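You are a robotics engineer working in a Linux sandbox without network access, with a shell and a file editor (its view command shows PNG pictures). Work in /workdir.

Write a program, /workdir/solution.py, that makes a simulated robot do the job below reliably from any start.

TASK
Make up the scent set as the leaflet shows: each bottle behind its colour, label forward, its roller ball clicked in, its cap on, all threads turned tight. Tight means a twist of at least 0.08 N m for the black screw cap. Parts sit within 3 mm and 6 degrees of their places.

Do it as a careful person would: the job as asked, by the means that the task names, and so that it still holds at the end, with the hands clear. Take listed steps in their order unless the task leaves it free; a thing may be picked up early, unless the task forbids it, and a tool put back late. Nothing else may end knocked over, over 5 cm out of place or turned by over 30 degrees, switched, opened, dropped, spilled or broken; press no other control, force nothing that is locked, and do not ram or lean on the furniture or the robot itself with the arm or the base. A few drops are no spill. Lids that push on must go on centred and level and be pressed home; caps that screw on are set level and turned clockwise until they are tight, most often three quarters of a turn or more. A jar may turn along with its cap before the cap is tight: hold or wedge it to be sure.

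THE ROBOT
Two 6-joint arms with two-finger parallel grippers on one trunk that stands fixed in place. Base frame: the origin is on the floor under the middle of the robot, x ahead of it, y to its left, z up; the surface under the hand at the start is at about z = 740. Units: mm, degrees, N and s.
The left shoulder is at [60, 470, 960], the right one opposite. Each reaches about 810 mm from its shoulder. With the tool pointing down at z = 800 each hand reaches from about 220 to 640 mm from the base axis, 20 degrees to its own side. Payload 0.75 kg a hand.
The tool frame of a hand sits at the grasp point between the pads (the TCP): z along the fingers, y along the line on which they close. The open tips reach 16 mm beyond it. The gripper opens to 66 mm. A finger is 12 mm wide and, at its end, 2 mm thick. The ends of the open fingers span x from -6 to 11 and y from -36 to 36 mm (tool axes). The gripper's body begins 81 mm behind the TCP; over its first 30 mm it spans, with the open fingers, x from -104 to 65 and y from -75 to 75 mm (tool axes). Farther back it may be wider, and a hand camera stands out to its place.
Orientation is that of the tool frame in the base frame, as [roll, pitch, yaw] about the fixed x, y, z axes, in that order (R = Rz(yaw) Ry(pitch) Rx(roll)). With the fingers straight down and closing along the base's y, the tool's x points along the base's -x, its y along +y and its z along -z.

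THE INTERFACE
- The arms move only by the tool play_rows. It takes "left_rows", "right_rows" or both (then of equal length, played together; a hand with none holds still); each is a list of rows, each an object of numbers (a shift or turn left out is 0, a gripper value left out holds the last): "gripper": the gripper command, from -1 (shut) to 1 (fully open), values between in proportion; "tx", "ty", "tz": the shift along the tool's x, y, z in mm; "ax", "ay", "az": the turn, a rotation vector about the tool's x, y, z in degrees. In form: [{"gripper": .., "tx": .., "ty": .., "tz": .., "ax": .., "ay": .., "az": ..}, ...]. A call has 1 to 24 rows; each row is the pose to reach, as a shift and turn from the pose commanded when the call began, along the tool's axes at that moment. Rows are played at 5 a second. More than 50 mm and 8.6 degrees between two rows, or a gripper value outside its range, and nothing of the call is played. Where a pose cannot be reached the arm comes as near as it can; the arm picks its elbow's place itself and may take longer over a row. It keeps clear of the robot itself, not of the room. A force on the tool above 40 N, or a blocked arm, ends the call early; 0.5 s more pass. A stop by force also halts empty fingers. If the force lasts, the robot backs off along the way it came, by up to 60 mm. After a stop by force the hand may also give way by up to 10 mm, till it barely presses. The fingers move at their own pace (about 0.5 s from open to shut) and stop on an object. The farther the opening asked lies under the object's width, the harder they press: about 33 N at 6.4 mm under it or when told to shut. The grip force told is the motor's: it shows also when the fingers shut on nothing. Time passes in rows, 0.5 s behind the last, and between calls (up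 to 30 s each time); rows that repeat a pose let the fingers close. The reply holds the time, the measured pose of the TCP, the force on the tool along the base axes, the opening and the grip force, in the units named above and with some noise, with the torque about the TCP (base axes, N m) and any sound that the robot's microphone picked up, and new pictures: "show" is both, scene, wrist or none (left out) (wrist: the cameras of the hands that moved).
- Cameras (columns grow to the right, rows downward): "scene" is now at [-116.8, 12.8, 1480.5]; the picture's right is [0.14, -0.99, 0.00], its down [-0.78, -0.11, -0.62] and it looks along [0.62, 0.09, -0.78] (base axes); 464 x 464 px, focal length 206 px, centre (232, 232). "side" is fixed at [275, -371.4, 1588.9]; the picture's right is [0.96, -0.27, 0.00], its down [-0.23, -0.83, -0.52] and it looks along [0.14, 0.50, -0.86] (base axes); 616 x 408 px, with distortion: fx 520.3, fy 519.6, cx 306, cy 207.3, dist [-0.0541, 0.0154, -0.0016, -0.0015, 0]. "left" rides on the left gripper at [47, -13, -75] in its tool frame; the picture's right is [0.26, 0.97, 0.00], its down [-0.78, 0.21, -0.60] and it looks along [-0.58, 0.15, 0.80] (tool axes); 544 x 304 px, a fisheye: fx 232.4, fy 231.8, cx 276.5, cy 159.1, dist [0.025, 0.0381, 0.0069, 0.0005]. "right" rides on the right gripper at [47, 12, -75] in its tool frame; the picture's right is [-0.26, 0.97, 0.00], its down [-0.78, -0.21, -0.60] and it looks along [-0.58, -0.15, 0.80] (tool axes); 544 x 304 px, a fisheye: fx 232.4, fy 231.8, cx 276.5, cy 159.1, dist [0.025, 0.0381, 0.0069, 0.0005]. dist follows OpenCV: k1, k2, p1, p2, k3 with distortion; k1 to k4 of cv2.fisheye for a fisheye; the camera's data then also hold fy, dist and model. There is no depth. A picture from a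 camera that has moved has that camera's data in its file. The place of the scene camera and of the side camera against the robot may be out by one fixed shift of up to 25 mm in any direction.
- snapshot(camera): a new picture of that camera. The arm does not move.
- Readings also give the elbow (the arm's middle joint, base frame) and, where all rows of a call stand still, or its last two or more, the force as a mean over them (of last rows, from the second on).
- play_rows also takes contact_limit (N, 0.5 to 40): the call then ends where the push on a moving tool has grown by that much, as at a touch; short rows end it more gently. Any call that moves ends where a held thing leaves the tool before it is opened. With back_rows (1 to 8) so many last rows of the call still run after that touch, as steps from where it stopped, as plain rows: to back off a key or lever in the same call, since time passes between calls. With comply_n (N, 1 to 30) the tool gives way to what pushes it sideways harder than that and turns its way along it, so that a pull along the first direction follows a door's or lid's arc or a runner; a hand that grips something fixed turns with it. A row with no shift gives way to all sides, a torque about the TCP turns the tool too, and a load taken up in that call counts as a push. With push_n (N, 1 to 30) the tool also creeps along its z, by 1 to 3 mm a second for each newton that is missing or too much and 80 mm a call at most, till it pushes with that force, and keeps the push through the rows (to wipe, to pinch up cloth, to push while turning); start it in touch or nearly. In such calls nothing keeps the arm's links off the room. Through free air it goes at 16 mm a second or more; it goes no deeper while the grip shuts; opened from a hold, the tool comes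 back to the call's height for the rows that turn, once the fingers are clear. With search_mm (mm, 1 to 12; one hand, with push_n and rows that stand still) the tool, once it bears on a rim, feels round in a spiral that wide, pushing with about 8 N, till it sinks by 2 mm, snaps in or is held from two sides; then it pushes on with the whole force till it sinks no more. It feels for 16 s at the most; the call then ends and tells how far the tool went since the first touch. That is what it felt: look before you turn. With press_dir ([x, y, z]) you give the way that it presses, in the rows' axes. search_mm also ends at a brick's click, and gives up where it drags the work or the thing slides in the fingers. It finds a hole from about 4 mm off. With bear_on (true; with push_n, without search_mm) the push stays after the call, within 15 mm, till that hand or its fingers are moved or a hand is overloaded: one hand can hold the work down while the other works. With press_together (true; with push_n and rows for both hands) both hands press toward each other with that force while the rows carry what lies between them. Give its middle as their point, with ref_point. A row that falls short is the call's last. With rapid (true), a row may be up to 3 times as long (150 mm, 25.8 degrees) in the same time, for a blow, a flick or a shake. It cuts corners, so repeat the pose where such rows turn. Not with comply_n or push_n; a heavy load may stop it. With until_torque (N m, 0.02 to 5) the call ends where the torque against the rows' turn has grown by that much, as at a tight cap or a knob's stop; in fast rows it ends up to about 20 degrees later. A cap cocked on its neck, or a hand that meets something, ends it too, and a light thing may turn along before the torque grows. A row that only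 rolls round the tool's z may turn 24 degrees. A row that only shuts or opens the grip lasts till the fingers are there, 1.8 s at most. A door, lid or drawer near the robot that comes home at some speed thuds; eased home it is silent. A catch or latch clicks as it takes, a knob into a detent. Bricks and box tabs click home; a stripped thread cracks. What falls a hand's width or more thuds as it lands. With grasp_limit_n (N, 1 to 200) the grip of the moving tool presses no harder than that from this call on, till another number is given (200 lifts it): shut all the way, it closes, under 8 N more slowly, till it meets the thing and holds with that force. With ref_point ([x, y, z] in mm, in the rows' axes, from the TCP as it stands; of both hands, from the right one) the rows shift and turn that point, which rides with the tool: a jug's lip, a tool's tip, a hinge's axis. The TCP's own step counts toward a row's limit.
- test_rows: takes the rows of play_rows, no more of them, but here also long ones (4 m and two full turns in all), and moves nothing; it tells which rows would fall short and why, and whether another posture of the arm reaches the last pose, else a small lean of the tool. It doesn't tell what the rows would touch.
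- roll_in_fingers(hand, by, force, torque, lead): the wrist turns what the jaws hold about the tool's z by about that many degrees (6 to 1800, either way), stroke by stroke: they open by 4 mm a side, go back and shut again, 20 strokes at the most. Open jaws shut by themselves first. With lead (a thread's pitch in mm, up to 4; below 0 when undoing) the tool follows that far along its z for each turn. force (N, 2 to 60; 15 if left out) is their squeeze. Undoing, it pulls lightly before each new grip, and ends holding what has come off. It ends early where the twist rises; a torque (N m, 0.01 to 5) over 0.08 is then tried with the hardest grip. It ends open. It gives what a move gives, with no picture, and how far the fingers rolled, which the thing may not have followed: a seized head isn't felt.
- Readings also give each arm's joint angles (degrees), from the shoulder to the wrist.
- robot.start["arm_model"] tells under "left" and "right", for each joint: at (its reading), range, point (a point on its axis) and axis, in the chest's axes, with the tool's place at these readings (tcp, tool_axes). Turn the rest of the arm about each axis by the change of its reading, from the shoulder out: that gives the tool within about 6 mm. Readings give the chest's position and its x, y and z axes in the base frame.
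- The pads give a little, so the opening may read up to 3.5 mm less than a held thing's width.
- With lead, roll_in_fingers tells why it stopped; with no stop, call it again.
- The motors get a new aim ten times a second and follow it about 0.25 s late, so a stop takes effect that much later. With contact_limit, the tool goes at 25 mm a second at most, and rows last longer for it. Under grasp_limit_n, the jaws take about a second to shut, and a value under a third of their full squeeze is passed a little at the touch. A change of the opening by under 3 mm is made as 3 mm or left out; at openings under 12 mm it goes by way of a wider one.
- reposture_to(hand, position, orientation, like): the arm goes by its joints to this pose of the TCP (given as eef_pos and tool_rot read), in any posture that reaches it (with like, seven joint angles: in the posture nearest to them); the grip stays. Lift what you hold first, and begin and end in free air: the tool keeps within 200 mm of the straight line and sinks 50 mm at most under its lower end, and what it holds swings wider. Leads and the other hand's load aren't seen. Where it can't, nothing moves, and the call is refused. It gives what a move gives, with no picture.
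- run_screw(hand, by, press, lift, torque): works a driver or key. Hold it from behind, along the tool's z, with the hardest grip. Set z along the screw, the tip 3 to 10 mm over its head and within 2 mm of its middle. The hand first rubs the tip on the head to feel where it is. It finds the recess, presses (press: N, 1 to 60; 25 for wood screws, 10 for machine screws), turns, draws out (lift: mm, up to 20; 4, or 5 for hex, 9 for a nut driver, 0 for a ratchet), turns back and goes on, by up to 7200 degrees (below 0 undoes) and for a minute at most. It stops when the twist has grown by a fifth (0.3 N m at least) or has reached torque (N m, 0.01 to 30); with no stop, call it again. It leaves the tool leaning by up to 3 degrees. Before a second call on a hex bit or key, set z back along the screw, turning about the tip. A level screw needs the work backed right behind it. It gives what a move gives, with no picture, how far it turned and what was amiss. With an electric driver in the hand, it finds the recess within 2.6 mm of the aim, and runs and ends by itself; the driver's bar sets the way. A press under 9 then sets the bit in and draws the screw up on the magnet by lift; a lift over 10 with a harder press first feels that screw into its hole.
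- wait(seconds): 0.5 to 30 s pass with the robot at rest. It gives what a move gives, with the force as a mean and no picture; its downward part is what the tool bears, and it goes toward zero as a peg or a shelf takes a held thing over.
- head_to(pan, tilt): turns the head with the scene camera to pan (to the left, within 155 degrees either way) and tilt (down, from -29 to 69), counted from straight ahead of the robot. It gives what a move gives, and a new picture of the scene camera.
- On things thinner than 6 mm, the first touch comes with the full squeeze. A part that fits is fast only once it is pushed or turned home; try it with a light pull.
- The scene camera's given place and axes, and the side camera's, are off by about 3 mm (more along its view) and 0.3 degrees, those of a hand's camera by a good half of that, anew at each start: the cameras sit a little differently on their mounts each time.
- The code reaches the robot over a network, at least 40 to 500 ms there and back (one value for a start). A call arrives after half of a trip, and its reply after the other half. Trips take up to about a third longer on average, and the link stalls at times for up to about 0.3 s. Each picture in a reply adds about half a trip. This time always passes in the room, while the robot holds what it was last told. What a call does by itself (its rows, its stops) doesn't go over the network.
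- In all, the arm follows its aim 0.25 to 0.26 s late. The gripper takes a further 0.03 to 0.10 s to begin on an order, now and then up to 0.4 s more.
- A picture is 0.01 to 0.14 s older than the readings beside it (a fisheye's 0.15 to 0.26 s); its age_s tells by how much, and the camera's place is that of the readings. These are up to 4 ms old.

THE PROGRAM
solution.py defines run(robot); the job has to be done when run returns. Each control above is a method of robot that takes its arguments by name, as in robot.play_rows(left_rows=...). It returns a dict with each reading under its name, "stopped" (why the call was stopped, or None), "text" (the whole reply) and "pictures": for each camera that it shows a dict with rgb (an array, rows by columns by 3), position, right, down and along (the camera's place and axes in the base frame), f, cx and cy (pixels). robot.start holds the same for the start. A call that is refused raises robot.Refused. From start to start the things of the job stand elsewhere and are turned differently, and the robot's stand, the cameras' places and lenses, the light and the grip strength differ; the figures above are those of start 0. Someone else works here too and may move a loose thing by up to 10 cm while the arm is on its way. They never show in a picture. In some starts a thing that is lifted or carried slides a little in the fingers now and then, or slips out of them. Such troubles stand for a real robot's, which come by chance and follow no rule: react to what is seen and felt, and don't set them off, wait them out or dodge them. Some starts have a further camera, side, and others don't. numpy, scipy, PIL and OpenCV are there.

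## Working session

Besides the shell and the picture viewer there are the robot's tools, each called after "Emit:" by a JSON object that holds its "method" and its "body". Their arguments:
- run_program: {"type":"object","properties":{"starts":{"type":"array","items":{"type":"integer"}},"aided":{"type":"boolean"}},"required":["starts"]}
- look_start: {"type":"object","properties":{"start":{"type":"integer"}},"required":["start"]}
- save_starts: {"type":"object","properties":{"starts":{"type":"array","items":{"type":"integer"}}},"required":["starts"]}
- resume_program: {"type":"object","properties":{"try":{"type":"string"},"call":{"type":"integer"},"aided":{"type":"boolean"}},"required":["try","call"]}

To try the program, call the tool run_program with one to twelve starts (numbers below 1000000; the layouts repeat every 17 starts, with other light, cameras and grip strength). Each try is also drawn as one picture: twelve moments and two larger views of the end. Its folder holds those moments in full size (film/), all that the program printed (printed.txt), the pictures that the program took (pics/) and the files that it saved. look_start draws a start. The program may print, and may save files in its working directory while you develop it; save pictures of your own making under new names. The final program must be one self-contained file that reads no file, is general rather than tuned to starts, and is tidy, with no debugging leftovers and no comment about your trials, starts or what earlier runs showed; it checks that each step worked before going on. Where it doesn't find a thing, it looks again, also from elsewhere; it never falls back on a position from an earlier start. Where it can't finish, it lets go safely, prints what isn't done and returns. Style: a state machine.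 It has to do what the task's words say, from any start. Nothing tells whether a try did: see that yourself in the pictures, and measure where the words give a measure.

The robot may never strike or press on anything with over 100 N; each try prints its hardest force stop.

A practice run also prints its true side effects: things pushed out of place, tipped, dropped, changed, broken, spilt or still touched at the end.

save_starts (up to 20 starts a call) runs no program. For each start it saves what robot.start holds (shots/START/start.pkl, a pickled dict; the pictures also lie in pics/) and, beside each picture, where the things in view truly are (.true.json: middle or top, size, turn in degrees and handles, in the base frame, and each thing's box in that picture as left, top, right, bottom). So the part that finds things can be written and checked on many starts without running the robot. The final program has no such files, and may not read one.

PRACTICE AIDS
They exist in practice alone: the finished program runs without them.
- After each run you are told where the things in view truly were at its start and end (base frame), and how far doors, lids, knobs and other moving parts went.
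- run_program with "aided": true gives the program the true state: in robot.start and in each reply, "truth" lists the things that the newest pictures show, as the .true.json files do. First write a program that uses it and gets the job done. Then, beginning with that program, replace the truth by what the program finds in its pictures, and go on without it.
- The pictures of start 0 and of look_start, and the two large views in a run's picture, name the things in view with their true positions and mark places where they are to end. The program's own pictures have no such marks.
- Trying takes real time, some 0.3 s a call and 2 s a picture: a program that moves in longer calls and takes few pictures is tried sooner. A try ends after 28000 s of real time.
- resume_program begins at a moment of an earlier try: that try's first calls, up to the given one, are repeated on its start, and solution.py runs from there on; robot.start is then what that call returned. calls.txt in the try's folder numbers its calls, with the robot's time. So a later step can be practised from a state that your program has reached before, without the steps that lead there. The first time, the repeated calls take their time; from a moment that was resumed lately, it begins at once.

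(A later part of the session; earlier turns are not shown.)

```bash
cd /workdir && cat parts/30_vision.py parts/40_shapes.py
```

```text
# ---------------------------------------------------------------- pictures

HUES = {"blue": (216, 17, 0.2), "green": (145, 38, 0.2), "purple": (260, 26, 0.19),  # middle, spread, least saturation
        "pink": (336, 28, 0.15), "orange": (24, 16, 0.55), "wood": (33, 16, 0.22)}
TINTS = {"like pink": (0.52, 0.32, 0.39), "like green": (0.2, 0.42, 0.27), "like purple": (0.3, 0.23, 0.45),
         "like orange": (0.57, 0.33, 0.14)}


def tones_of(colour):
    return np.log(np.asarray(colour, np.float32) + 0.1) * 1.5


def chroma_of(tones):
    return tones - tones.mean(axis=-1, keepdims=True)


def camera_pose(picture):
    axes = np.array([picture["right"], picture["down"], picture["along"]]).T
    return pose(picture["position"], Rotation.from_matrix(axes).as_matrix())


def white_balance(rgb):
    """The gains that make the colourless things in a picture grey. They lie midway between the blue board and the wood."""
    colour = cv2.GaussianBlur(rgb.astype(np.float32) / 255, (0, 0), 1.5).reshape(-1, 3)
    colour = colour[(colour.max(1) > 0.2) & (colour.max(1) < 0.97)]
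    warmth, greenness = np.array([[1, 0, -1], [-0.5, 1, -0.5]]) @ np.log(colour + 0.01).T
    cast = max(np.arange(-0.4, 0.41, 0.02), key=lambda cast: sum(
        np.log(100 + np.sum(ramp(np.abs(warmth - cast - usual), 0.12, 0))) for usual in (-0.5, 0, 0.52)))
    pale = colour[(np.abs(warmth - cast) < 0.07) & (np.abs(greenness) < 0.15)]
    if len(pale) < 300:
        return np.exp(np.float32([-cast / 2, 0, cast / 2]))
    grey = np.median(pale[pale.max(1) >= np.percentile(pale.max(1), 85)], axis=0)
    return grey.mean() / grey


class View:
    """A picture with its camera. Cues are maps of how much each pixel looks like something."""

    def __init__(self, picture, arm=None):
        self.rgb, self.arm = picture["rgb"], arm
        self.focal = np.array([picture["f"], picture.get("fy", picture["f"])])
        self.centre = np.array([picture["cx"], picture["cy"]]) - 0.5
        self.fisheye = picture["dist"] if picture.get("model") == "fisheye" else None
        self.T = camera_pose(picture)
        colour = self.rgb.astype(np.float32) / 255 * (arm.balance if arm else white_balance(self.rgb))
        self.linear = cv2.GaussianBlur(colour ** 2.2, (0, 0), 0.7)
        colour = cv2.GaussianBlur(colour, (0, 0), 0.9)
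        self.hue, self.saturation, self.value = cv2.split(cv2.cvtColor(colour, cv2.COLOR_RGB2HSV))
        self.tones = tones_of(colour)
        self._cues = {}
        self.free = np.zeros(self.value.shape, np.uint8)
        self.free[3:-3, 3:-3] = 1
        if arm:
            self.reading = arm.joints_for(self.T @ inverse(arm.mount), arm.reading)
            self.width = arm.width
            self.refresh()
            self._mask_hand()
        table = (self.cue("wood") > 0.5) & (self.value > 0.15) & (self.free > 0)
        board = (self.cue("blue") > 0.5) & (self.value > 0.15) & (self.free > 0)
        levels = np.r_[self.value[table], 1.2 * self.value[board]]
        self.exposure = float(np.median(levels)) if len(levels) > 200 else 0.5

    def refresh(self):
        """Places a hand's camera by the newest calibration."""
        self.T = self.arm.forward(self.reading + self.arm.offsets) @ self.arm.eye

    def in_hand(self):
        """The same view in the tool's axes."""
        view = copy.copy(self)
        view.T = self.arm.eye
        return view

    @property
    def eye(self):
        return self.T[:3, 3]

    @property
    def tool(self):
        return self.T @ inverse(self.arm.eye)

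    def _mask_hand(self):
        rim = np.zeros_like(self.free)
        cv2.circle(rim, tuple(int(c) for c in self.centre), int(1.16 * self.focal[0]), 1, -1)
        fingers = np.zeros_like(self.free)
        for side, piece in itertools.product((-1, 1), FINGER):
            self.paint(fingers, apply(self.tool, (piece + Y * self.width / 2) * [1, side, 1]))
        self.free &= rim & ~cv2.dilate(fingers, np.ones((7, 7), np.uint8))

    def project(self, points):
        P = (points - self.eye) @ self.T[:3, :3]
        if self.fisheye is None:
            return P[..., :2] / np.maximum(P[..., 2:], 1) * self.focal + self.centre
        off_axis = np.hypot(P[..., 0], P[..., 1]) + 1e-9
        angle = np.minimum(np.arctan2(off_axis, P[..., 2]), 1.7)
        return P[..., :2] * (self._bent(angle) / off_axis)[..., None] * self.focal + self.centre

    def _bent(self, angle):
        k, square = self.fisheye, angle * angle
        return angle * (1 + square * (k[0] + square * (k[1] + square * (k[2] + square * k[3]))))

    def on_level(self, pixels, z):
        """Where the rays through these pixels meet the height z."""
        m = (np.asarray(pixels, float) - self.centre) / self.focal
        if self.fisheye is not None:
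            radius = np.linalg.norm(m, axis=-1, keepdims=True) + 1e-9
            angles = np.linspace(0, 1.5, 300)
            m = m * np.tan(np.interp(radius, self._bent(angles), angles)) / radius
        rays = np.concatenate([m, np.ones_like(m[..., :1])], -1) @ self.T[:3, :3].T
        return self.eye + rays * (z - self.eye[2]) / np.minimum(rays[..., 2:], -1e-3)

    def cue(self, name):
        if name not in self._cues:
            if name in HUES:
                middle, spread, least = HUES[name]
                cue = ramp(np.abs(wrap(self.hue - middle)), spread + 5, spread - 5)
                cue = cue * ramp(self.saturation, least - 0.06, least + 0.06) * ramp(self.value, 0.05, 0.1)
            elif name in TINTS:
                cue = -3 * np.linalg.norm(chroma_of(self.tones - tones_of(TINTS[name])), axis=-1)
            elif name == "white":
                cue = ramp(self.saturation, 0.27, 0.15) * ramp(self.value / self.exposure, 0.45, 0.75)
            elif name == "plain":
                cue = -4 * self.saturation
            elif name == "black":
                chroma = self.saturation * self.value / self.exposure
                cue = ramp(self.value / self.exposure, 0.8, 0.6) * ramp(chroma, 0.17, 0.09)
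            elif name == "blacker":  # which still ends at a cap's outline where all around it lies in deep shadow
                cue = self.cue("black") * (1 + np.clip(np.log(0.6 * self.exposure / (self.value + 0.01)), 0, 1.2))
            else:
                cue = -np.log(self.value + 0.03) * 1.5
            self._cues[name] = cue.astype(np.float32)
        return self._cues[name]

    def sample(self, image, points):
        """The image's values at these points in the room; 0 outside the picture."""
        pixels = self.project(points).astype(np.float32)
        blend = cv2.INTER_LINEAR if image.dtype.kind == "f" else cv2.INTER_NEAREST
        values = cv2.remap(image, pixels.reshape(-1, pixels.shape[-2], 2), None, blend)
        return values.reshape(pixels.shape[:-1] + image.shape[2:])

    def paint(self, mask, corners):
        """Marks the pixels that a convex body covers."""
        points, _ = silhouette(corners, self.eye, 6.0)
        cv2.fillPoly(mask, [np.clip(self.project(points), -2000, 2000).round().astype(np.int32)], 1)

    def free_of(self, bodies):
        """The free pixels that none of these convex bodies covers."""
        covered = np.zeros_like(self.free)
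        for corners in bodies:
            self.paint(covered, corners)
        return self.free & ~cv2.dilate(covered, np.ones((5, 5), np.uint8))

    def find_edges(self, points, normals, cue, reach, free):
        """Looks along each normal for the place where a cue ends.

        Returns how far off it lies in pixels, whether it could be seen, and whether it was found.
        """
        pixel = normals * np.linalg.norm(points - self.eye, axis=1, keepdims=True) / self.focal[0]
        steps = np.arange(-reach - 2, reach + 2.01, 0.5)
        line = points[:, None] + pixel[:, None] * steps[:, None]
        visible = self.sample(free, line) > 0
        profile = self.sample(self.tones if cue == "any" else self.cue(cue), line)
        fall = (profile[:, :-8] + profile[:, 2:-6] - profile[:, 6:-2] - profile[:, 8:]) / 2
        fall = (np.linalg.norm(2 * fall - fall.mean(-1, keepdims=True), axis=-1) if cue == "any" else fall) * (visible[:, :-8] & visible[:, 8:])
        best = np.argmax(fall * np.exp(-0.3 * (steps[4:-4] / reach) ** 2), axis=1)
        rows = np.arange(len(points))
        offset, found = steps[4:-4][best], fall[rows, best] > 0.3
        if reach <= 3:
            offset = offset + self._sharpest(points + pixel * offset[:, None], pixel)
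        return offset, visible[:, len(steps) // 2], found

    def _sharpest(self, points, pixel):
        """How far from each point, to a fraction of a pixel, the colour changes fastest."""
        steps = np.arange(-2.5, 2.51, 0.5)
        line = points[:, None] + pixel[:, None] * steps[:, None]
        colours = self.sample(self.linear, line)
        slope = np.einsum("nsc,nc->ns", colours[:, 2:] - colours[:, :-2], colours[:, -2] - colours[:, 1])
        peak, rows = np.argmax(slope[:, 1:-1], axis=1) + 1, np.arange(len(points))
        a, b, c = slope[rows, peak - 1], slope[rows, peak], slope[rows, peak + 1]
        return steps[1:-1][peak] + 0.5 * np.clip(0.5 * (a - c) / np.minimum(a - 2 * b + c, -1e-12), -1, 1)


def hull_edges(corners, eye):
    """The edges that outline a convex body as seen from the eye, with the outward normals of their sight planes."""
    rays = unit(corners - eye)
    axis = max((-Z, unit(rays.mean(0))), key=lambda a: (rays @ a).min())
    side = unit(np.cross(axis, X if abs(axis[0]) < 0.9 else Y))
    flat = np.c_[rays @ side, rays @ np.cross(axis, side)] / np.maximum(rays @ axis, 1e-3)[:, None]
    order = cv2.convexHull((flat * 1000).astype(np.float32), returnPoints=False).ravel()
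    a, b = corners[order], corners[np.roll(order, -1)]
    normals = unit(np.cross(a - eye, b - eye))
    return a, b, -normals * np.sign(normals @ (corners.mean(0) - eye))[:, None]


def silhouette(corners, eye, spacing):
    """Evenly spaced points on a convex body's outline, with their outward normals."""
    a, b, normals = hull_edges(corners, eye)
    lengths = np.linalg.norm(np.cross(b - a, unit((a + b) / 2 - eye)), axis=1) + 1e-9
    ends = np.cumsum(lengths)
    count = max(12, int(ends[-1] / spacing))
    along = (np.arange(count) + 0.5) * ends[-1] / count
    i = np.searchsorted(ends, along)
    return b[i] + (a - b)[i] * ((ends[i] - along) / lengths[i])[:, None], normals[i]


def covered_by(corners, eye, points, margin):
    """Which points lie, as seen from the eye, within a convex body's outline grown by the margin."""
    return ((points - eye) @ hull_edges(corners, eye)[2].T).max(axis=-1) < margin


def robust_step(rows, offsets, scale, covariance, moved):
    """One step of a fit with a Gaussian prior, from which the fit has moved already. Outliers are given no weight."""
    step = np.zeros(len(covariance))
    prior = np.linalg.inv(covariance)
    for width in (4, 2, 1, 1):
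        weights = 1 / (1 + ((offsets - rows @ step) / (scale * width)) ** 2) ** 2 / max(scale, 0.8) ** 2
        information = prior + rows.T @ (rows * weights[:, None])
        step = np.linalg.solve(information, rows.T @ (weights * offsets) - prior @ moved)
    return step, np.linalg.inv(information)


def twist_rows(view, points, normals, origin):
    """How many pixels each edge point moves along its normal for a twist about the origin."""
    pixels = view.focal[0] / np.linalg.norm(points - view.eye, axis=1, keepdims=True)
    return np.c_[normals, np.cross(points - origin, normals) * RAD] * pixels


# ---------------------------------------------------------------- the shapes of things

def box(length, width, bottom, top):
    return np.array([[x * length / 2, y * width / 2, z] for x in (-1, 1) for y in (-1, 1) for z in (bottom, top)])


def rounded_box(width, height, radius):
    ways = unit([way for way in itertools.product((0, 1, 2), repeat=3) if max(way) == 2])
    core = box(width - 2 * radius, width - 2 * radius, radius, height - radius)
    return np.vstack([corner + radius * ways * np.sign(corner - core.mean(0)) for corner in core])


def taper(*sections):
    return np.array([[x, y, z] for z, xs, ys in sections for x in xs for y in ys], float)


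def ring(radius, z, count=24):
    angles = np.arange(count) * 2 * np.pi / count
    return np.c_[radius * np.cos(angles), radius * np.sin(angles), np.full(count, z)]


def turned(*profile):
    """The corners of a round body, from (radius, height) pairs."""
    return np.vstack([ring(radius, z) for radius, z in profile])


def rectangle(centre, a, b, spacing=3.0, corner=2.0):
    """Points along a rectangle with the half sides a and b, short of its corners, with tangents and outward ways."""
    points, tangents, outward = [], [], []
    for along, across in ((a, b), (a, -b), (b, a), (b, -a)):
        half = norm(along) - corner
        for t in np.linspace(-half, half, max(2, round(2 * half / spacing) + 1)):
            points.append(centre + across + unit(along) * t)
            tangents.append(unit(along))
            outward.append(unit(across))
    return np.array(points), np.array(tangents), np.array(outward)


def circle(radius, z, count=24):
    outward = ring(1, 0, count)
    return ring(radius, z, count), np.cross(Z, outward), outward


class Shape:
    """Convex bodies and flat markings, each with the cue that ends at its outline."""

    def __init__(self, bodies, markings=()):
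        self.bodies = bodies  # (corners, cue)
        self.markings = markings  # (points, tangents, outward ways, cue, the normal of their face)

    def corners(self, T):
        return [apply(T, corners) for corners, _ in self.bodies]

    def outlined_by(self, cue):
        return Shape([(corners, old and cue) for corners, old in self.bodies], self.markings)

    def edges(self, T, eye, spacing):
        """The visible edges as (points, normals, cue)."""
        bodies, edges = self.corners(T), []
        for corners, (_, cue) in zip(bodies, self.bodies):
            if cue:
                points, normals = silhouette(corners, eye, spacing)
                keep = np.ones(len(points), bool)
                for other in bodies:
                    if other is not corners:
                        keep &= ~covered_by(other, eye, points, 0.3)
                edges.append((points[keep], normals[keep], cue))
        for points, tangents, outward, cue, face in self.markings:
            points = apply(T, points)
            keep = unit(eye - points) @ (T[:3, :3] @ face) > 0.25
            normals = unit(np.cross(points - eye, tangents @ T[:3, :3].T))
            normals *= np.sign(np.sum(normals * (outward @ T[:3, :3].T), axis=1, keepdims=True))
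            edges.append((points[keep], normals[keep], cue))
        return [edge for edge in edges if len(edge[0])]

    def measure(self, view, T, reach, free, spacing=None, sunk=0.0):
        """The edge points that were found, their normals and offsets, and how many were in sight.

        sunk is how much of the shape's foot is hidden in a hole.
        """
        spacing = spacing or 2.5 * norm(T[:3, 3] - view.eye) / view.focal[0]
        points, normals, offsets, in_sight = [np.empty((0, 3))], [np.empty((0, 3))], [np.empty(0)], 0
        for P, N, cue in self.edges(T, view.eye, spacing):
            offset, visible, found = view.find_edges(P, N, cue, reach, free)
            shown = (P - T[:3, 3]) @ T[:3, 2] > (sunk - 0.3 if sunk else -np.inf)
            found &= shown
            points.append(P[found])
            normals.append(N[found])
            offsets.append(offset[found])
            in_sight += int(np.sum(visible & shown | found))
        return np.vstack(points), np.vstack(normals), np.concatenate(offsets), in_sight

    def fit(self, T, sights, spread, reaches=(8, 4, 2, 2), about=None, sunk=0.0):
        """Fits the pose to the sights, each a view and its free pixels; spread is how far off T may be.

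        Returns the pose and the share of the edges in sight that agree with it.
        """
        pivot = pose(T[:3, 3] if about is None else about)
        prior, change, now = np.diag(np.square(np.maximum(spread, 0.01))), np.zeros(6), T
        for reach in reaches:
            rows, offsets, in_sight = [], [], 0
            for view, free in sights:
                points, normals, offset, count = self.measure(view, now, reach, free, sunk=sunk)
                rows.append(twist_rows(view, points, normals, pivot[:3, 3] + change[:3]))
                offsets.append(offset)
                in_sight += count
            rows, offsets = np.vstack(rows), np.concatenate(offsets)
            step, _ = robust_step(rows, offsets, reach / 4, prior, change)
            change += step
            now = nudged(pivot, change) @ inverse(pivot) @ T
        return now, np.sum(np.abs(offsets - rows @ step) < 1.2) / max(in_sight, 16)


class Solid:
    """A box with rounded upright edges, as a thing to keep clear of. Its origin lies on its z axis."""

    def __init__(self, T, length, width, bottom, top, corner=0.0):
        self.back, self.corner = inverse(T @ pose(Z * (bottom + top) / 2)), corner
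        self.half = np.array([length / 2 - corner, width / 2 - corner, (top - bottom) / 2])
        self.centre, self.radius = inverse(self.back)[:3, 3], norm([length, width, top - bottom]) / 2

    def distance(self, points):
        d = np.abs(apply(self.back, points)) - self.half
        side = np.linalg.norm(np.maximum(d[..., :2], 0), axis=-1) + np.minimum(d[..., :2].max(-1), 0) - self.corner
        return np.hypot(np.maximum(side, 0), np.maximum(d[..., 2], 0)) + np.minimum(np.maximum(side, d[..., 2]), 0)


FINGER = [taper((16, (-1.5, 8.5), (0, 2)), (-35, (-19.4, 18.9), (4.8, 23.6))),  # tool axes; y from the tip's inner face
          taper((-35, (-19.4, 18.9), (4.8, 23.6)), (-43, (-23, 25), (5.5, 27)), (-66, (-31, 29), (7, 28)))]

COLOURS = ("pink", "green", "purple", "orange")  # along the block, as the leaflet shows
STEPS = ("standing it in its pocket", "clicking its roller ball in", "screwing its cap tight")
TIGHT = 0.22  # the wrist's twist in N m that leaves, beyond its own friction, well over the 0.08 N m that is asked for
TABLE_Z, TABLE_EDGE, TABLE_LENGTH = 740.0, 170.0, 1180.0
WORKPLACE = (265.0, -25.0)  # where both hands reach all of the block's pockets

BOARD_DEPTH, BOARD_LENGTH, BOARD_HEIGHT = 190.0, 600.0, 12.0
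BOARD = Shape([(box(BOARD_DEPTH, BOARD_LENGTH, -BOARD_HEIGHT, 0), "blue")])  # origin on its top; x away from the robot
RACK_ON_BOARD, RACK_LENGTH, RACK_WIDTH, RACK_HEIGHT = pose([0, -180, 0]), 174.0, 30.0, 11.0

BLOCK_LENGTH, BLOCK_WIDTH, BLOCK_HEIGHT, POCKET_DEPTH = 232.0, 72.0, 34.0, 24.0
POCKETS = {colour: np.array([(i - 1.5) * 55, 9, 0]) for i, colour in enumerate(COLOURS)}
PATCHES = {colour: np.array([(i - 1.5) * 55, -22.2, 0]) for i, colour in enumerate(COLOURS)}
BLOCK = Shape([(box(BLOCK_LENGTH, BLOCK_WIDTH, -BLOCK_HEIGHT, 0), None)],  # origin on its top; its front is -y
              [(*rectangle(POCKETS[c], X * 15.05, Y * 15.05), "shade", Z) for c in COLOURS]
              + [(*rectangle(PATCHES[c], X * 15.4, Y * 7.05, corner=4), c, Z) for c in COLOURS]
              + [(*rectangle(np.zeros(3), X * BLOCK_LENGTH / 2, Y * BLOCK_WIDTH / 2, 8), "white", Z)])


@dataclass(eq=False)
class Kind:
    """One kind of part. Its origin is the middle of its foot and its z points up its axis."""

    name: str
    shape: Shape
    cue: str
    count: int
    height: float
    radius: float
    aliases: list  # the changes of pose that leave its outline as it is
    pinches: tuple  # the heights at which the fingers may take it, the best first
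    steepest: int  # how far the tool may lean from its axis while it is put in place
    level: float  # how far its place lies above the pocket's floor
    depth: float  # how far above its place it meets the rim that it has to pass
    drop: float  # how far it sinks without force once it has passed that rim
    overhead: float  # how far above its place it is held for a look at that place
    hidden: float  # how much of its foot is out of sight in its place

    @property
    def round(self):
        return len(self.aliases) < 4

    def width_in(self, grip):
        """Its width between the fingers, for the tool's pose in its own axes."""
        return self.height if abs(grip[2, 1]) > 0.7 else 2 * self.radius


NECK_TOP, SHOULDER, PLUG = 75.0, 62.0, 8.0


def bottle(colour):
    shape = Shape([(rounded_box(28, SHOULDER, 3), "like " + colour),  # its label is on the -y face
                   (turned((8.5, SHOULDER), (8.5, 74.5), (8, NECK_TOP)), "like " + colour)],
                  [(*circle(5.9, NECK_TOP), "shade", Z)])
    return Kind(f"{colour} bottle", shape, colour, count=1, height=NECK_TOP, radius=14.0,
                aliases=[upright(np.zeros(3), yaw) for yaw in (0, 90, 180, 270)],
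                pinches=(46.0,), steepest=36, level=0.0, depth=POCKET_DEPTH, drop=7.0, overhead=46.0, hidden=40.0)


BOTTLES = {colour: bottle(colour) for colour in COLOURS}
ROLLER = Kind("roller ball", Shape([(turned((4.2, 0), (5.55, 1.6), (5.55, PLUG)), "plain"),
                                    (turned((8, PLUG), (8, 17.6), (5, 21)), "plain"),
                                    (turned((4.6, 21), (3.5, 22.6), (2, 23.6), (0.1, 24)), None)]),
              "white", count=4, height=24.0, radius=8.0, aliases=[pose()],
              pinches=(14.0, 15.0, 16.0), steepest=36, level=NECK_TOP - PLUG, depth=PLUG, drop=6.6, overhead=40.0, hidden=PLUG)
CAP = Kind("cap", Shape([(turned((12.9, 0), (12.9, 31.8), (11.7, 33)), "blacker")]),
           "black", count=4, height=33.0, radius=12.7, aliases=[pose(), pose(Z * 33, rot(Y * 180))],
           pinches=(18.0,), steepest=24, level=NECK_TOP - 12.5, depth=12.5, drop=5.0, overhead=54.0, hidden=0.0)
LABEL_POINTS = np.array([[x, -14, z] for x in np.linspace(-8, 8, 5) for z in np.linspace(33, 53, 6)])
BARE_POINTS = np.array([[x, -14, z] for x in np.linspace(-8, 8, 5) for z in (18, 21, 24)])
MOUTH_POINTS = np.vstack([ring(2.5, 0, 8), ring(5.5, 0, 16), ring(11.2, 0, 24)])  # first the opening, then its rim
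```

```bash
cd /workdir && cat parts/50_survey.py parts/55_parts.py
```

```text
# ---------------------------------------------------------------- calibration and the large things

class Survey:
    """A Kalman filter over both arms' joint offsets and camera mounts, the board's pose and the block's pose."""

    SLOTS = {"left": 0, "right": 12, "board": 24, "block": 30}
    JITTER = np.array([0.3, 0.3, 0.3, 0.15, 0.15, 0.1])  # what the arm model leaves unexplained in one picture

    def __init__(self, arms):
        self.arms = arms
        arm = np.array([1.2, 0.6, 0.8, 3, 2, 2.5, 1.7, 1.7, 2.5, 0.2, 0.2, 0.2])
        self.covariance = np.diag(np.r_[arm, arm, np.ones(12)] ** 2)
        self.poses = {}

    def place(self, name, T, spread):
        """Starts afresh with the pose of the board or the block."""
        span = slice(self.SLOTS[name], self.SLOTS[name] + 6)
        self.covariance[span], self.covariance[:, span] = 0, 0
        self.covariance[span, span] = np.diag(np.square(spread))
        self.poses[name] = T

    def doubt(self, name, spread):
        """Allows for the board or the block having moved by about so much."""
        span = slice(self.SLOTS[name], self.SLOTS[name] + 6)
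        self.covariance[span, span] += np.diag(np.square(spread))

    def _rows(self, view, name, T, points, normals):
        arm, first = view.arm, self.SLOTS[view.arm.side]
        rows = np.zeros((len(points), 42))
        about_eye = twist_rows(view, points, normals, view.eye)
        tool = view.tool[:3, :3]
        rows[:, first:first + 6] = -about_eye @ arm.jacobian(view.reading + arm.offsets, view.eye)
        rows[:, first + 6:first + 12] = -about_eye @ block_diag(tool, tool)
        rows[:, self.SLOTS[name]:self.SLOTS[name] + 6] = twist_rows(view, points, normals, T[:3, 3])
        rows[:, 36:] = -twist_rows(view, points, normals, view.tool[:3, 3])
        return rows

    def _state(self, view, change):
        """The camera's pose and the things' poses after a change of the state."""
        arm, first = view.arm, self.SLOTS[view.arm.side]
        offsets, eye = arm.offsets + change[first:first + 6], nudged(arm.eye, change[first + 6:first + 12])
        camera = nudged(arm.forward(view.reading + offsets), change[36:]) @ eye
        return camera, {name: nudged(T, change[self.SLOTS[name]:][:6]) for name, T in self.poses.items()}

    def update(self, view, name, hiding=(), seen_at=None):
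        """Fits a hand camera's view of the board or the block, and takes it in if it agrees. Tells whether it did.

        seen_at is where the thing roughly appears, if that is far from where it is believed to be.
        """
        shape, weight, enough = {"board": (BOARD, 0.5, 0.45), "block": (BLOCK, 1.0, 0.68)}[name]
        prior, change = block_diag(self.covariance, np.diag(self.JITTER ** 2)), np.zeros(42)
        view.refresh()
        free, T = view.free_of(hiding), self.poses[name]
        points, normals = map(np.vstack, list(zip(*shape.edges(T, view.eye, 8.0)))[:2])
        rows = self._rows(view, name, T, points, normals)
        doubt = np.sqrt(np.sum(rows @ prior * rows, axis=1).max())
        if seen_at is not None:
            shift = np.sum((apply(seen_at @ inverse(T), points) - points) * twist_rows(view, points, normals, X)[:, :3], axis=1)
            change, doubt = robust_step(rows, shift, 10.0, prior, change)[0], 4.0
        for reach in [reach for reach in (28, 14, 7) if reach < 5 * doubt] + [4, 2, 2]:
            view.T, poses = self._state(view, change)
            points, normals, offsets, in_sight = shape.measure(view, poses[name], reach, free, 8.0)
            rows = self._rows(view, name, poses[name], points, normals)
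            step, posterior = robust_step(rows * weight, offsets * weight, reach / 4, prior, change)
            change += step
        if np.sum(np.abs(offsets) < 1.2) < enough * max(in_sight, 40) or change @ np.linalg.solve(prior, change) > 70:
            print("rejected", name, np.sum(np.abs(offsets) < 1.2), in_sight, change @ np.linalg.solve(prior, change))
            view.refresh()
            return False
        self._accept(view, change, posterior)
        return True

    def see_fingers(self, view):
        """Learns how the camera sits on its mount from where it sees the empty fingers."""
        arm, first = view.arm, self.SLOTS[view.arm.side] + 6
        prior, change = block_diag(self.covariance, np.diag(self.JITTER ** 2)), np.zeros(42)
        for reach in (10, 6, 3, 2):
            view.T = nudged(arm.eye, change[first:first + 6])
            outlines = [silhouette((FINGER[0] + Y * view.width / 2) * [1, side, 1], view.eye, 3.0) for side in (-1, 1)]
            points, normals = map(np.vstack, zip(*outlines))
            offsets, _, found = view.find_edges(points, normals, "black", reach, np.ones_like(view.free))
            found &= points[:, 2] > -28
            rows = np.zeros((found.sum(), 42))
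            rows[:, first:first + 6] = -twist_rows(view, points[found], normals[found], view.eye)
            step, posterior = robust_step(rows * 0.3, offsets[found] * 0.3, reach / 10, prior, change)
            change += step
        self._accept(view, change, posterior)

    def _accept(self, view, change, posterior):
        view.T, poses = self._state(view, change)
        self.poses.update(poses)
        self.covariance = posterior[:36, :36]
        for arm in self.arms:
            first = self.SLOTS[arm.side]
            arm.offsets, arm.eye = arm.offsets + change[first:first + 6], nudged(arm.eye, change[first + 6:first + 12])


def best_match(view, layers, z, around, radius, yaws, cell, free=None):
    """Searches a level for a flat pattern.

    layers: (cue, [(x, y, length, width, weight)]), later rectangles drawn over earlier ones.
    Returns the best pose and its score, which is 1 for a perfect match that is all in sight.
    """
    size = max(np.hypot(abs(x) + length / 2, abs(y) + width / 2) for _, parts in layers for x, y, length, width, _ in parts)
    half, wide = int(size / cell) + 1, int((size + radius) / cell) + 1
    gx, gy = np.meshgrid(*[np.arange(-wide, wide + 1) * cell] * 2)
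    grid = np.stack([around[0] + gx, around[1] + gy, np.full(gx.shape, z)], -1)
    seen = view.sample(view.free if free is None else free, grid)
    maps = [((2 * view.sample(view.cue(cue), grid) - 1) * seen).astype(np.float32) for cue, _ in layers]
    px, py = np.meshgrid(*[np.arange(-half, half + 1) * cell] * 2)
    best, best_score = None, -np.inf
    for yaw in yaws:
        c, s, _ = direction(yaw)
        u, v = c * px + s * py, c * py - s * px
        score, total = 0, 0
        for image, (_, parts) in zip(maps, layers):
            pattern = np.zeros(px.shape, np.float32)
            for x, y, length, width, weight in parts:
                pattern[(np.abs(u - x) <= length / 2) & (np.abs(v - y) <= width / 2)] = weight
            score = score + cv2.matchTemplate(image, pattern, cv2.TM_CCORR)
            total += np.abs(pattern).sum()
        _, top, _, (i, j) = cv2.minMaxLoc(score / total)
        if top > best_score:
            best, best_score = upright(grid[j + half, i + half], yaw), top
    return best, best_score


BOARD_PATTERN = [("blue", [(0, 0, 250, 660, -1), (0, 0, 190, 600, 1)])]
BLOCK_PATTERN = [("white", [(0, 0, BLOCK_LENGTH + 30, BLOCK_WIDTH + 30, -0.5), (0, 0, BLOCK_LENGTH, BLOCK_WIDTH, 1)]
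                  + [(*POCKETS[c][:2], 30, 30, -1) for c in COLOURS] + [(*PATCHES[c][:2], 30, 14, -1) for c in COLOURS])]
BLOCK_PATTERN += [(c, [(*PATCHES[c][:2], 28, 12, 3)]) for c in COLOURS]


# ---------------------------------------------------------------- the small parts

class Part:
    """A bottle, roller ball or cap whose pose is known. It moves with the estimate of the thing that it is tied to."""

    def __init__(self, kind, T):
        self.kind, self._local, self._poses, self._base = kind, T, {"room": pose()}, "room"
        self.votes = np.zeros(len(kind.aliases))  # for each of the poses that share its outline
        self.fast = False  # whether it is seated, clicked in or screwed tight
        self.snags = 0  # how often a step with it has gone wrong

    @property
    def T(self):
        return self._poses[self._base] @ self._local

    @T.setter
    def T(self, T):
        self._local = inverse(self._poses[self._base]) @ T

    def tie_to(self, poses, name):
        self._local, self._poses, self._base = inverse(poses[name]) @ self.T, poses, name

    @property
    def middle(self):
        return apply(self.T, Z * self.kind.height / 2)

    @property
    def tilt(self):
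        return angle_between(self.T[:3, 2], Z)

    @property
    def lying(self):
        return 45 < self.tilt < 160

    @property
    def corners(self):
        return self.kind.shape.corners(self.T)

    @property
    def sure(self):
        """Whether it is known which face bears the label, or which end is open."""
        return len(self.votes) == 1 or self.votes[0] - self.votes[1:].max() > 0.6

    def skewed(self, angle):
        """Its pose when turned about the vertical through the place where it is pinched."""
        pivot = pose(apply(self.T, Z * self.kind.pinches[0]))
        return spun(pivot, angle) @ inverse(pivot) @ self.T

    def turned_round(self):
        """The part that has its thick body in the same place but its thin end at the other side."""
        return Part(self.kind, self.T @ pose(Z * (2 * self.kind.pinches[0] if self.kind.round else SHOULDER), rot(Y * 180)))

    def thin_end_shown(self, sights):
        """How clearly a bottle's neck or a roller ball's plug is seen to stand out from its body, from -1 to 1."""
        body, end = self.corners[1::-1] if self.kind is ROLLER else self.corners
        points = 0.7 * end + 0.3 * end.mean(0)
        return np.mean([(2 * view.sample(view.cue(self.kind.cue), points) - 1) * view.sample(free, points)
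                        * ~covered_by(body, view.eye, points, self.kind.radius / 4) for view, free in sights])

    def marks(self):
        """For each alias, the middle of the face that would bear the label or the opening, and that face's normal."""
        middle, normal = (np.zeros(3), -Z) if self.kind is CAP else (np.array([0, -14, 43]), -Y)
        return [(apply(self.T @ alias, middle), (self.T @ alias)[:3, :3] @ normal) for alias in self.kind.aliases]

    def read_marks(self, view, free):
        """Lets a view vote on where the label or the opening is, and renames the axes to suit."""
        if len(self.votes) == 1:
            return
        for i, (alias, (middle, normal)) in enumerate(zip(self.kind.aliases, self.marks())):
            facing = unit(view.eye - middle) @ normal
            points = apply(self.T @ alias, MOUTH_POINTS if self.kind is CAP else LABEL_POINTS)
            seen = view.sample(free, points) > 0
            if facing < 0.27 or seen.mean() < 0.7 or norm(view.eye - middle) > 280:
                continue
            if self.kind is CAP:
                inner, rim = np.split(view.sample(view.value, points), 2)
                evidence = (0.47 - np.median(inner) / max(np.median(rim), 0.01)) / 0.12
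            else:
                tint = chroma_of(tones_of(TINTS["like " + self.kind.cue]))
                face = np.median(view.sample(view.tones, points)[seen], axis=0)
                foot = np.median(view.sample(view.tones, apply(self.T @ alias, BARE_POINTS)), axis=0)
                evidence = 0.65 + 2 * (face - foot)[np.argmin(tint)] - 5 * face @ tint / (tint @ tint)  # a label is pale and grey
            self.votes[i] += np.clip(evidence, -1, 1) * min(1, facing / 0.5)
        best = int(np.argmax(self.votes))
        self.T, self.votes = self.T @ self.kind.aliases[best], np.roll(self.votes, -best)

    def solids(self):
        kind = self.kind
        if kind is ROLLER:
            return [Solid(self.T, 16, 16, PLUG, 23, 8), Solid(self.T, 11, 11, 0, PLUG, 5.5)]
        if kind is CAP:
            return [Solid(self.T, 26, 26, 0, kind.height, 13)]
        return [Solid(self.T, 28, 28, 0, SHOULDER, 3), Solid(self.T, 17, 17, SHOULDER, NECK_TOP, 8.5)]


class Bench:
    """What is known of everything on the table."""

    def __init__(self, survey):
        self.survey, self.loose = survey, []
        self.stacks = {colour: [] for colour in COLOURS}  # the parts that are in place, from the bottle upwards

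    @property
    def board(self):
        return self.survey.poses["board"]

    @property
    def block(self):
        return self.survey.poses["block"]

    @property
    def block_solid(self):
        return Solid(self.block, BLOCK_LENGTH, BLOCK_WIDTH, -BLOCK_HEIGHT, 0)

    @property
    def placed(self):
        return [part for stack in self.stacks.values() for part in stack]

    @property
    def parts(self):
        return self.loose + self.placed

    def missing(self, kind):
        return kind.count - sum(part.kind is kind for part in self.parts)

    def neighbours(self, part):
        """The loose parts that may be in the way of a hand which takes this one, the nearest first."""
        others = sorted(self.loose, key=lambda other: norm(other.middle - part.middle))
        return [other for other in others if other is not part and norm(other.middle - part.middle) < 90]

    def add(self, part, colour=None):
        """Takes note of a part that lies loose, or that is in its place for this colour."""
        part.tie_to(self.survey.poses, "block" if colour else "board")
        (self.stacks[colour] if colour else self.loose).append(part)

    def forget(self, part):
        for parts in [self.loose, *self.stacks.values()]:
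            if part in parts:
                parts.remove(part)

    def place_for(self, kind, colour):
        """Where a part of this colour's bottle belongs. A cap goes on slightly turned, so that its ribs miss those of the neck."""
        return self.block @ upright(POCKETS[colour] + Z * (kind.level - POCKET_DEPTH), 4 * (kind is CAP))

    def ground(self, points, bare=False):
        """The height of the surface under these points, without the block if bare, and whether that is the rack."""
        def over(T, length, width):
            return np.all(np.abs(apply(inverse(T), points)[..., :2]) < [length / 2, width / 2], axis=-1)
        rack = over(self.board @ RACK_ON_BOARD, RACK_LENGTH, RACK_WIDTH)
        z = np.where(over(self.board, BOARD_DEPTH + 4, BOARD_LENGTH + 4), self.board[2, 3], TABLE_Z) + rack * RACK_HEIGHT
        return np.where(over(self.block, BLOCK_LENGTH, BLOCK_WIDTH) & (not bare), self.block[2, 3], z), rack

    def rest_pose(self, kind, middle, heading=None, tilt=90):
        """The pose of a part that stands with its middle over this point, or lies there with its top to the heading."""
        z, in_rack = self.ground(np.asarray(middle, float))
        if heading is None:
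            return upright([middle[0], middle[1], z - PLUG * (in_rack and kind is ROLLER)], heading_of(self.board[:3, 0]))
        return pose([middle[0], middle[1], z + kind.radius], rot(Z * heading) @ rot(Y * tilt)) @ pose(-Z * kind.height / 2)

    def sights(self, part, views, held=()):
        """The views that are near enough to the part, each with the pixels where nothing known hides its outline."""
        sights = []
        for view in views:
            distance = norm(part.middle - view.eye)
            if distance < 360 and view.sample(view.free, np.vstack(part.corners)).any():
                others = [other for other in self.parts if norm(other.middle - part.middle) > 14
                          and (norm(other.middle - view.eye) < distance + 5 or other.kind is part.kind is CAP)]
                bodies = [corners for other in others for corners in other.corners] + list(held)
                if part.middle[2] < self.block[2, 3] - 5 and self._behind_block(view.eye, part.middle):
                    bodies += BLOCK.corners(self.block)
                sights.append((view, view.free_of(bodies)))
        return sights

    def _behind_block(self, eye, point):
        distances = self.block_solid.distance(np.linspace(point, eye, 60))
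        return distances.min() < distances[0] - 1

    def fit_resting(self, part, sights, doubt, reaches=(8, 4, 2, 2), propped=False):
        """Fits a part that stands, lies or is propped on something. Returns its pose and how well it agrees with the pictures."""
        kind, lying = part.kind, part.lying
        rise, slant = (6.0, 12.0) if propped else (1.0, 1.0 * lying)
        spread = [doubt, doubt, rise, slant, slant, 15 * (lying or not kind.round)]
        sunk = self.ground(part.middle)[0] - part.T[2, 3]
        T, score = kind.shape.fit(part.T, sights, spread, reaches, part.middle, sunk * (sunk > 4 and not lying))
        if lying and kind.round:
            T = pose(T[:3, 3], rot(Z * heading_of(T[:3, 2])) @ rot(Y * angle_between(T[:3, 2], Z)))
        return T, score

    def fit_either_way(self, part, sights, doubt, reaches, propped=False, handicap=0.0):
        """As fit_resting, but a lying part may also turn out to lie the other way round."""
        fit = self.fit_resting(part, sights, doubt, reaches, propped)
        if abs(part.tilt - 90) > 30 or part.kind is CAP:
            return fit
        other = self.fit_resting(Part(part.kind, fit[0]).turned_round(), sights, doubt, reaches, propped)
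        merits = [score + 0.6 * Part(part.kind, T).thin_end_shown(sights) for T, score in (fit, other)]
        return other if merits[1] - handicap > merits[0] else fit

    def search(self, kind, views):
        """The loose parts of a kind that these views show and that are not known yet, the surest first."""
        found = []
        for seed in self._seeds(kind, views):
            if any(norm((part.middle - seed)[:2]) < part.kind.radius + 3 for part in self.parts + [f[1] for f in found]):
                continue
            score, part = self._explain(kind, seed, views)
            if score > (0.55 if kind.round else 0.5) and part.middle[0] > TABLE_EDGE:
                found.append((score, part))
        fresh = []
        for _, part in sorted(found, key=lambda item: -item[0]):
            solids = [solid for other in self.parts + fresh for solid in other.solids()] + [self.block_solid]
            if min(solid.distance(part.middle) for solid in solids) > 0.6 * kind.radius:
                fresh.append(part)
        return fresh

    def cocked(self, kind, colour, views):
        """The round part that these views show to hang askew on the bottle of this colour, or None."""
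        foot = apply(self.place_for(kind, colour), Z * (kind.depth + (5 if kind is CAP else -2)))
        sights, spread = self.sights(Part(kind, pose(foot)), views), [3, 3, 3, 15, 15, 0]
        guesses = [pose(foot, rot(Z * heading) @ rot(Y * 30)) for heading in range(0, 360, 45)]
        fits = [kind.shape.fit(T, sights, spread, (16, 8, 4, 2, 2)) for T in guesses if len(sights) > 1]
        T, score = max(fits, key=lambda fit: fit[1], default=(None, 0.0))
        print("  cocked", score)
        if score < 0.6 or self._filled(Part(kind, T), sights) < 0.45:
            return None
        part = Part(kind, pose(T[:3, 3], rot(Z * heading_of(T[:3, 2])) @ rot(Y * angle_between(T[:3, 2], Z))))
        part.votes[0] = 3
        return part

    def _seeds(self, kind, views, cell=3.0):
        """The places where the kind's cue gathers, in all views at once."""
        x, y = np.meshgrid(np.arange(-360, BOARD_DEPTH / 2 + 25, cell), np.arange(-TABLE_LENGTH / 2, TABLE_LENGTH / 2 - 40, cell))
        grid = apply(self.board, np.stack([x, y, 0 * x], -1))
        ground, in_rack = self.ground(grid)
        known = [corners for part in self.parts for corners in part.corners]
        frees = [view.free_of(known + (BLOCK.corners(self.block) if kind is ROLLER else [])) for view in views]
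        seeds = []
        for height in (8.0, 12.0) if kind is ROLLER else (14.0, 50.0):
            grid[..., 2] = ground + height - PLUG / 2 * in_rack * (kind is ROLLER)
            votes, seen = 0.0, 0.3
            for view, free in zip(views, frees):
                weight = view.sample(free, grid) * (np.linalg.norm(grid - view.eye, axis=-1) < 360)
                votes, seen = votes + view.sample(view.cue(kind.cue), grid) * weight, seen + weight
            votes = (votes / seen * (grid[..., 0] > TABLE_EDGE)).astype(np.float32)
            votes = cv2.GaussianBlur(votes, (0, 0), 0.5 * kind.radius / cell) - cv2.GaussianBlur(votes, (0, 0), 2 * kind.radius / cell)
            peaks = (votes > 0.12) & (votes == cv2.dilate(votes, np.ones((5, 5), np.uint8)))
            seeds += zip(votes[peaks], grid[peaks])
        return [seed for _, seed in sorted(seeds, key=lambda item: -item[0])[:8 + 4 * kind.count]]

    def _ways_to_rest(self, kind, seed):
        """Guesses at the pose of a part near a seed, the usual ones first, each lot with its handicap and whether it is propped."""
        erect, headings = self.rest_pose(kind, seed), range(0, 180 if kind is CAP else 360, 30)
        if kind is CAP and sum(norm((part.middle - seed)[:2]) < 40 for part in self.placed if not part.kind.round) > 1:
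            lift = Z * (SHOULDER - POCKET_DEPTH)
            yield [shifted(self.rest_pose(kind, seed, heading), lift) for heading in headings], 0.0, False  # on two shoulders
        yield [spun(erect, yaw) for yaw in ([0] if kind.round else [0, 30, 60])], 0.0, False
        yield [self.rest_pose(kind, seed, heading) for heading in headings], 0.0, False
        pocket = min((self.place_for(kind, colour) for colour in COLOURS), key=lambda T: norm(T[:3, 3] - seed))
        if not kind.round and norm((pocket[:3, 3] - seed)[:2]) < 25:
            yield [shifted(pocket, Z * height) for height in (0, 12, 20)], 0.07, True  # wedged in a pocket
        if kind is not ROLLER:
            yield [shifted(self.rest_pose(kind, seed, heading, tilt), Z * 7) for heading in headings
                   for tilt in (75, 105)], 0.15 if kind is CAP else 0.07, True
        elif self.ground(seed)[1]:
            yield [shifted(erect, Z * PLUG)], 0.12, False  # on the rack, beside a hole
        else:
            yield [shifted(self.rest_pose(kind, seed, heading, 130), Z * 2.5) for heading in headings], 0.05, False  # on its ball

    def _explain(self, kind, seed, views):
        """The part near a seed that fits the views best, with its score."""
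        best = (0.0, None)
        for guesses, handicap, propped in self._ways_to_rest(kind, seed):
            first = Part(kind, guesses[0])
            sights = self.sights(first, views) if best[0] < 0.8 else []
            if len(sights) <= propped:
                break
            rough = sorted((self.fit_resting(Part(kind, T), sights, 8, (10, 5), propped) for T in guesses), key=lambda fit: -fit[1])
            for T, _ in rough[:3]:
                T, score = self.fit_either_way(Part(kind, T), sights, 4, (8, 4, 2, 2) if first.lying else (4, 2, 2), propped)
                part = Part(kind, T)
                at_rest = abs(part.tilt - 90 * first.lying) < 40 if propped else not handicap or abs(part.middle[2] - first.middle[2]) < 2.5
                if at_rest and score - handicap > best[0] and self._filled(part, sights) > 0.45:
                    best = (score - handicap, part)
        return best

    @staticmethod
    def _filled(part, sights):
        """How much of the part's inside shows its cue."""
        kind = part.kind
        heights = (10, 16) if kind is ROLLER else np.linspace(0.15, 0.8, 4) * kind.height
        points = apply(part.T, np.vstack([ring(0.75 * kind.radius, z, 8) for z in heights]))
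        seen = [view.sample(view.cue(kind.cue), points)[view.sample(free, points) > 0] for view, free in sights]
        return float(np.concatenate(seen).mean()) if sum(map(len, seen)) else 0.0
```

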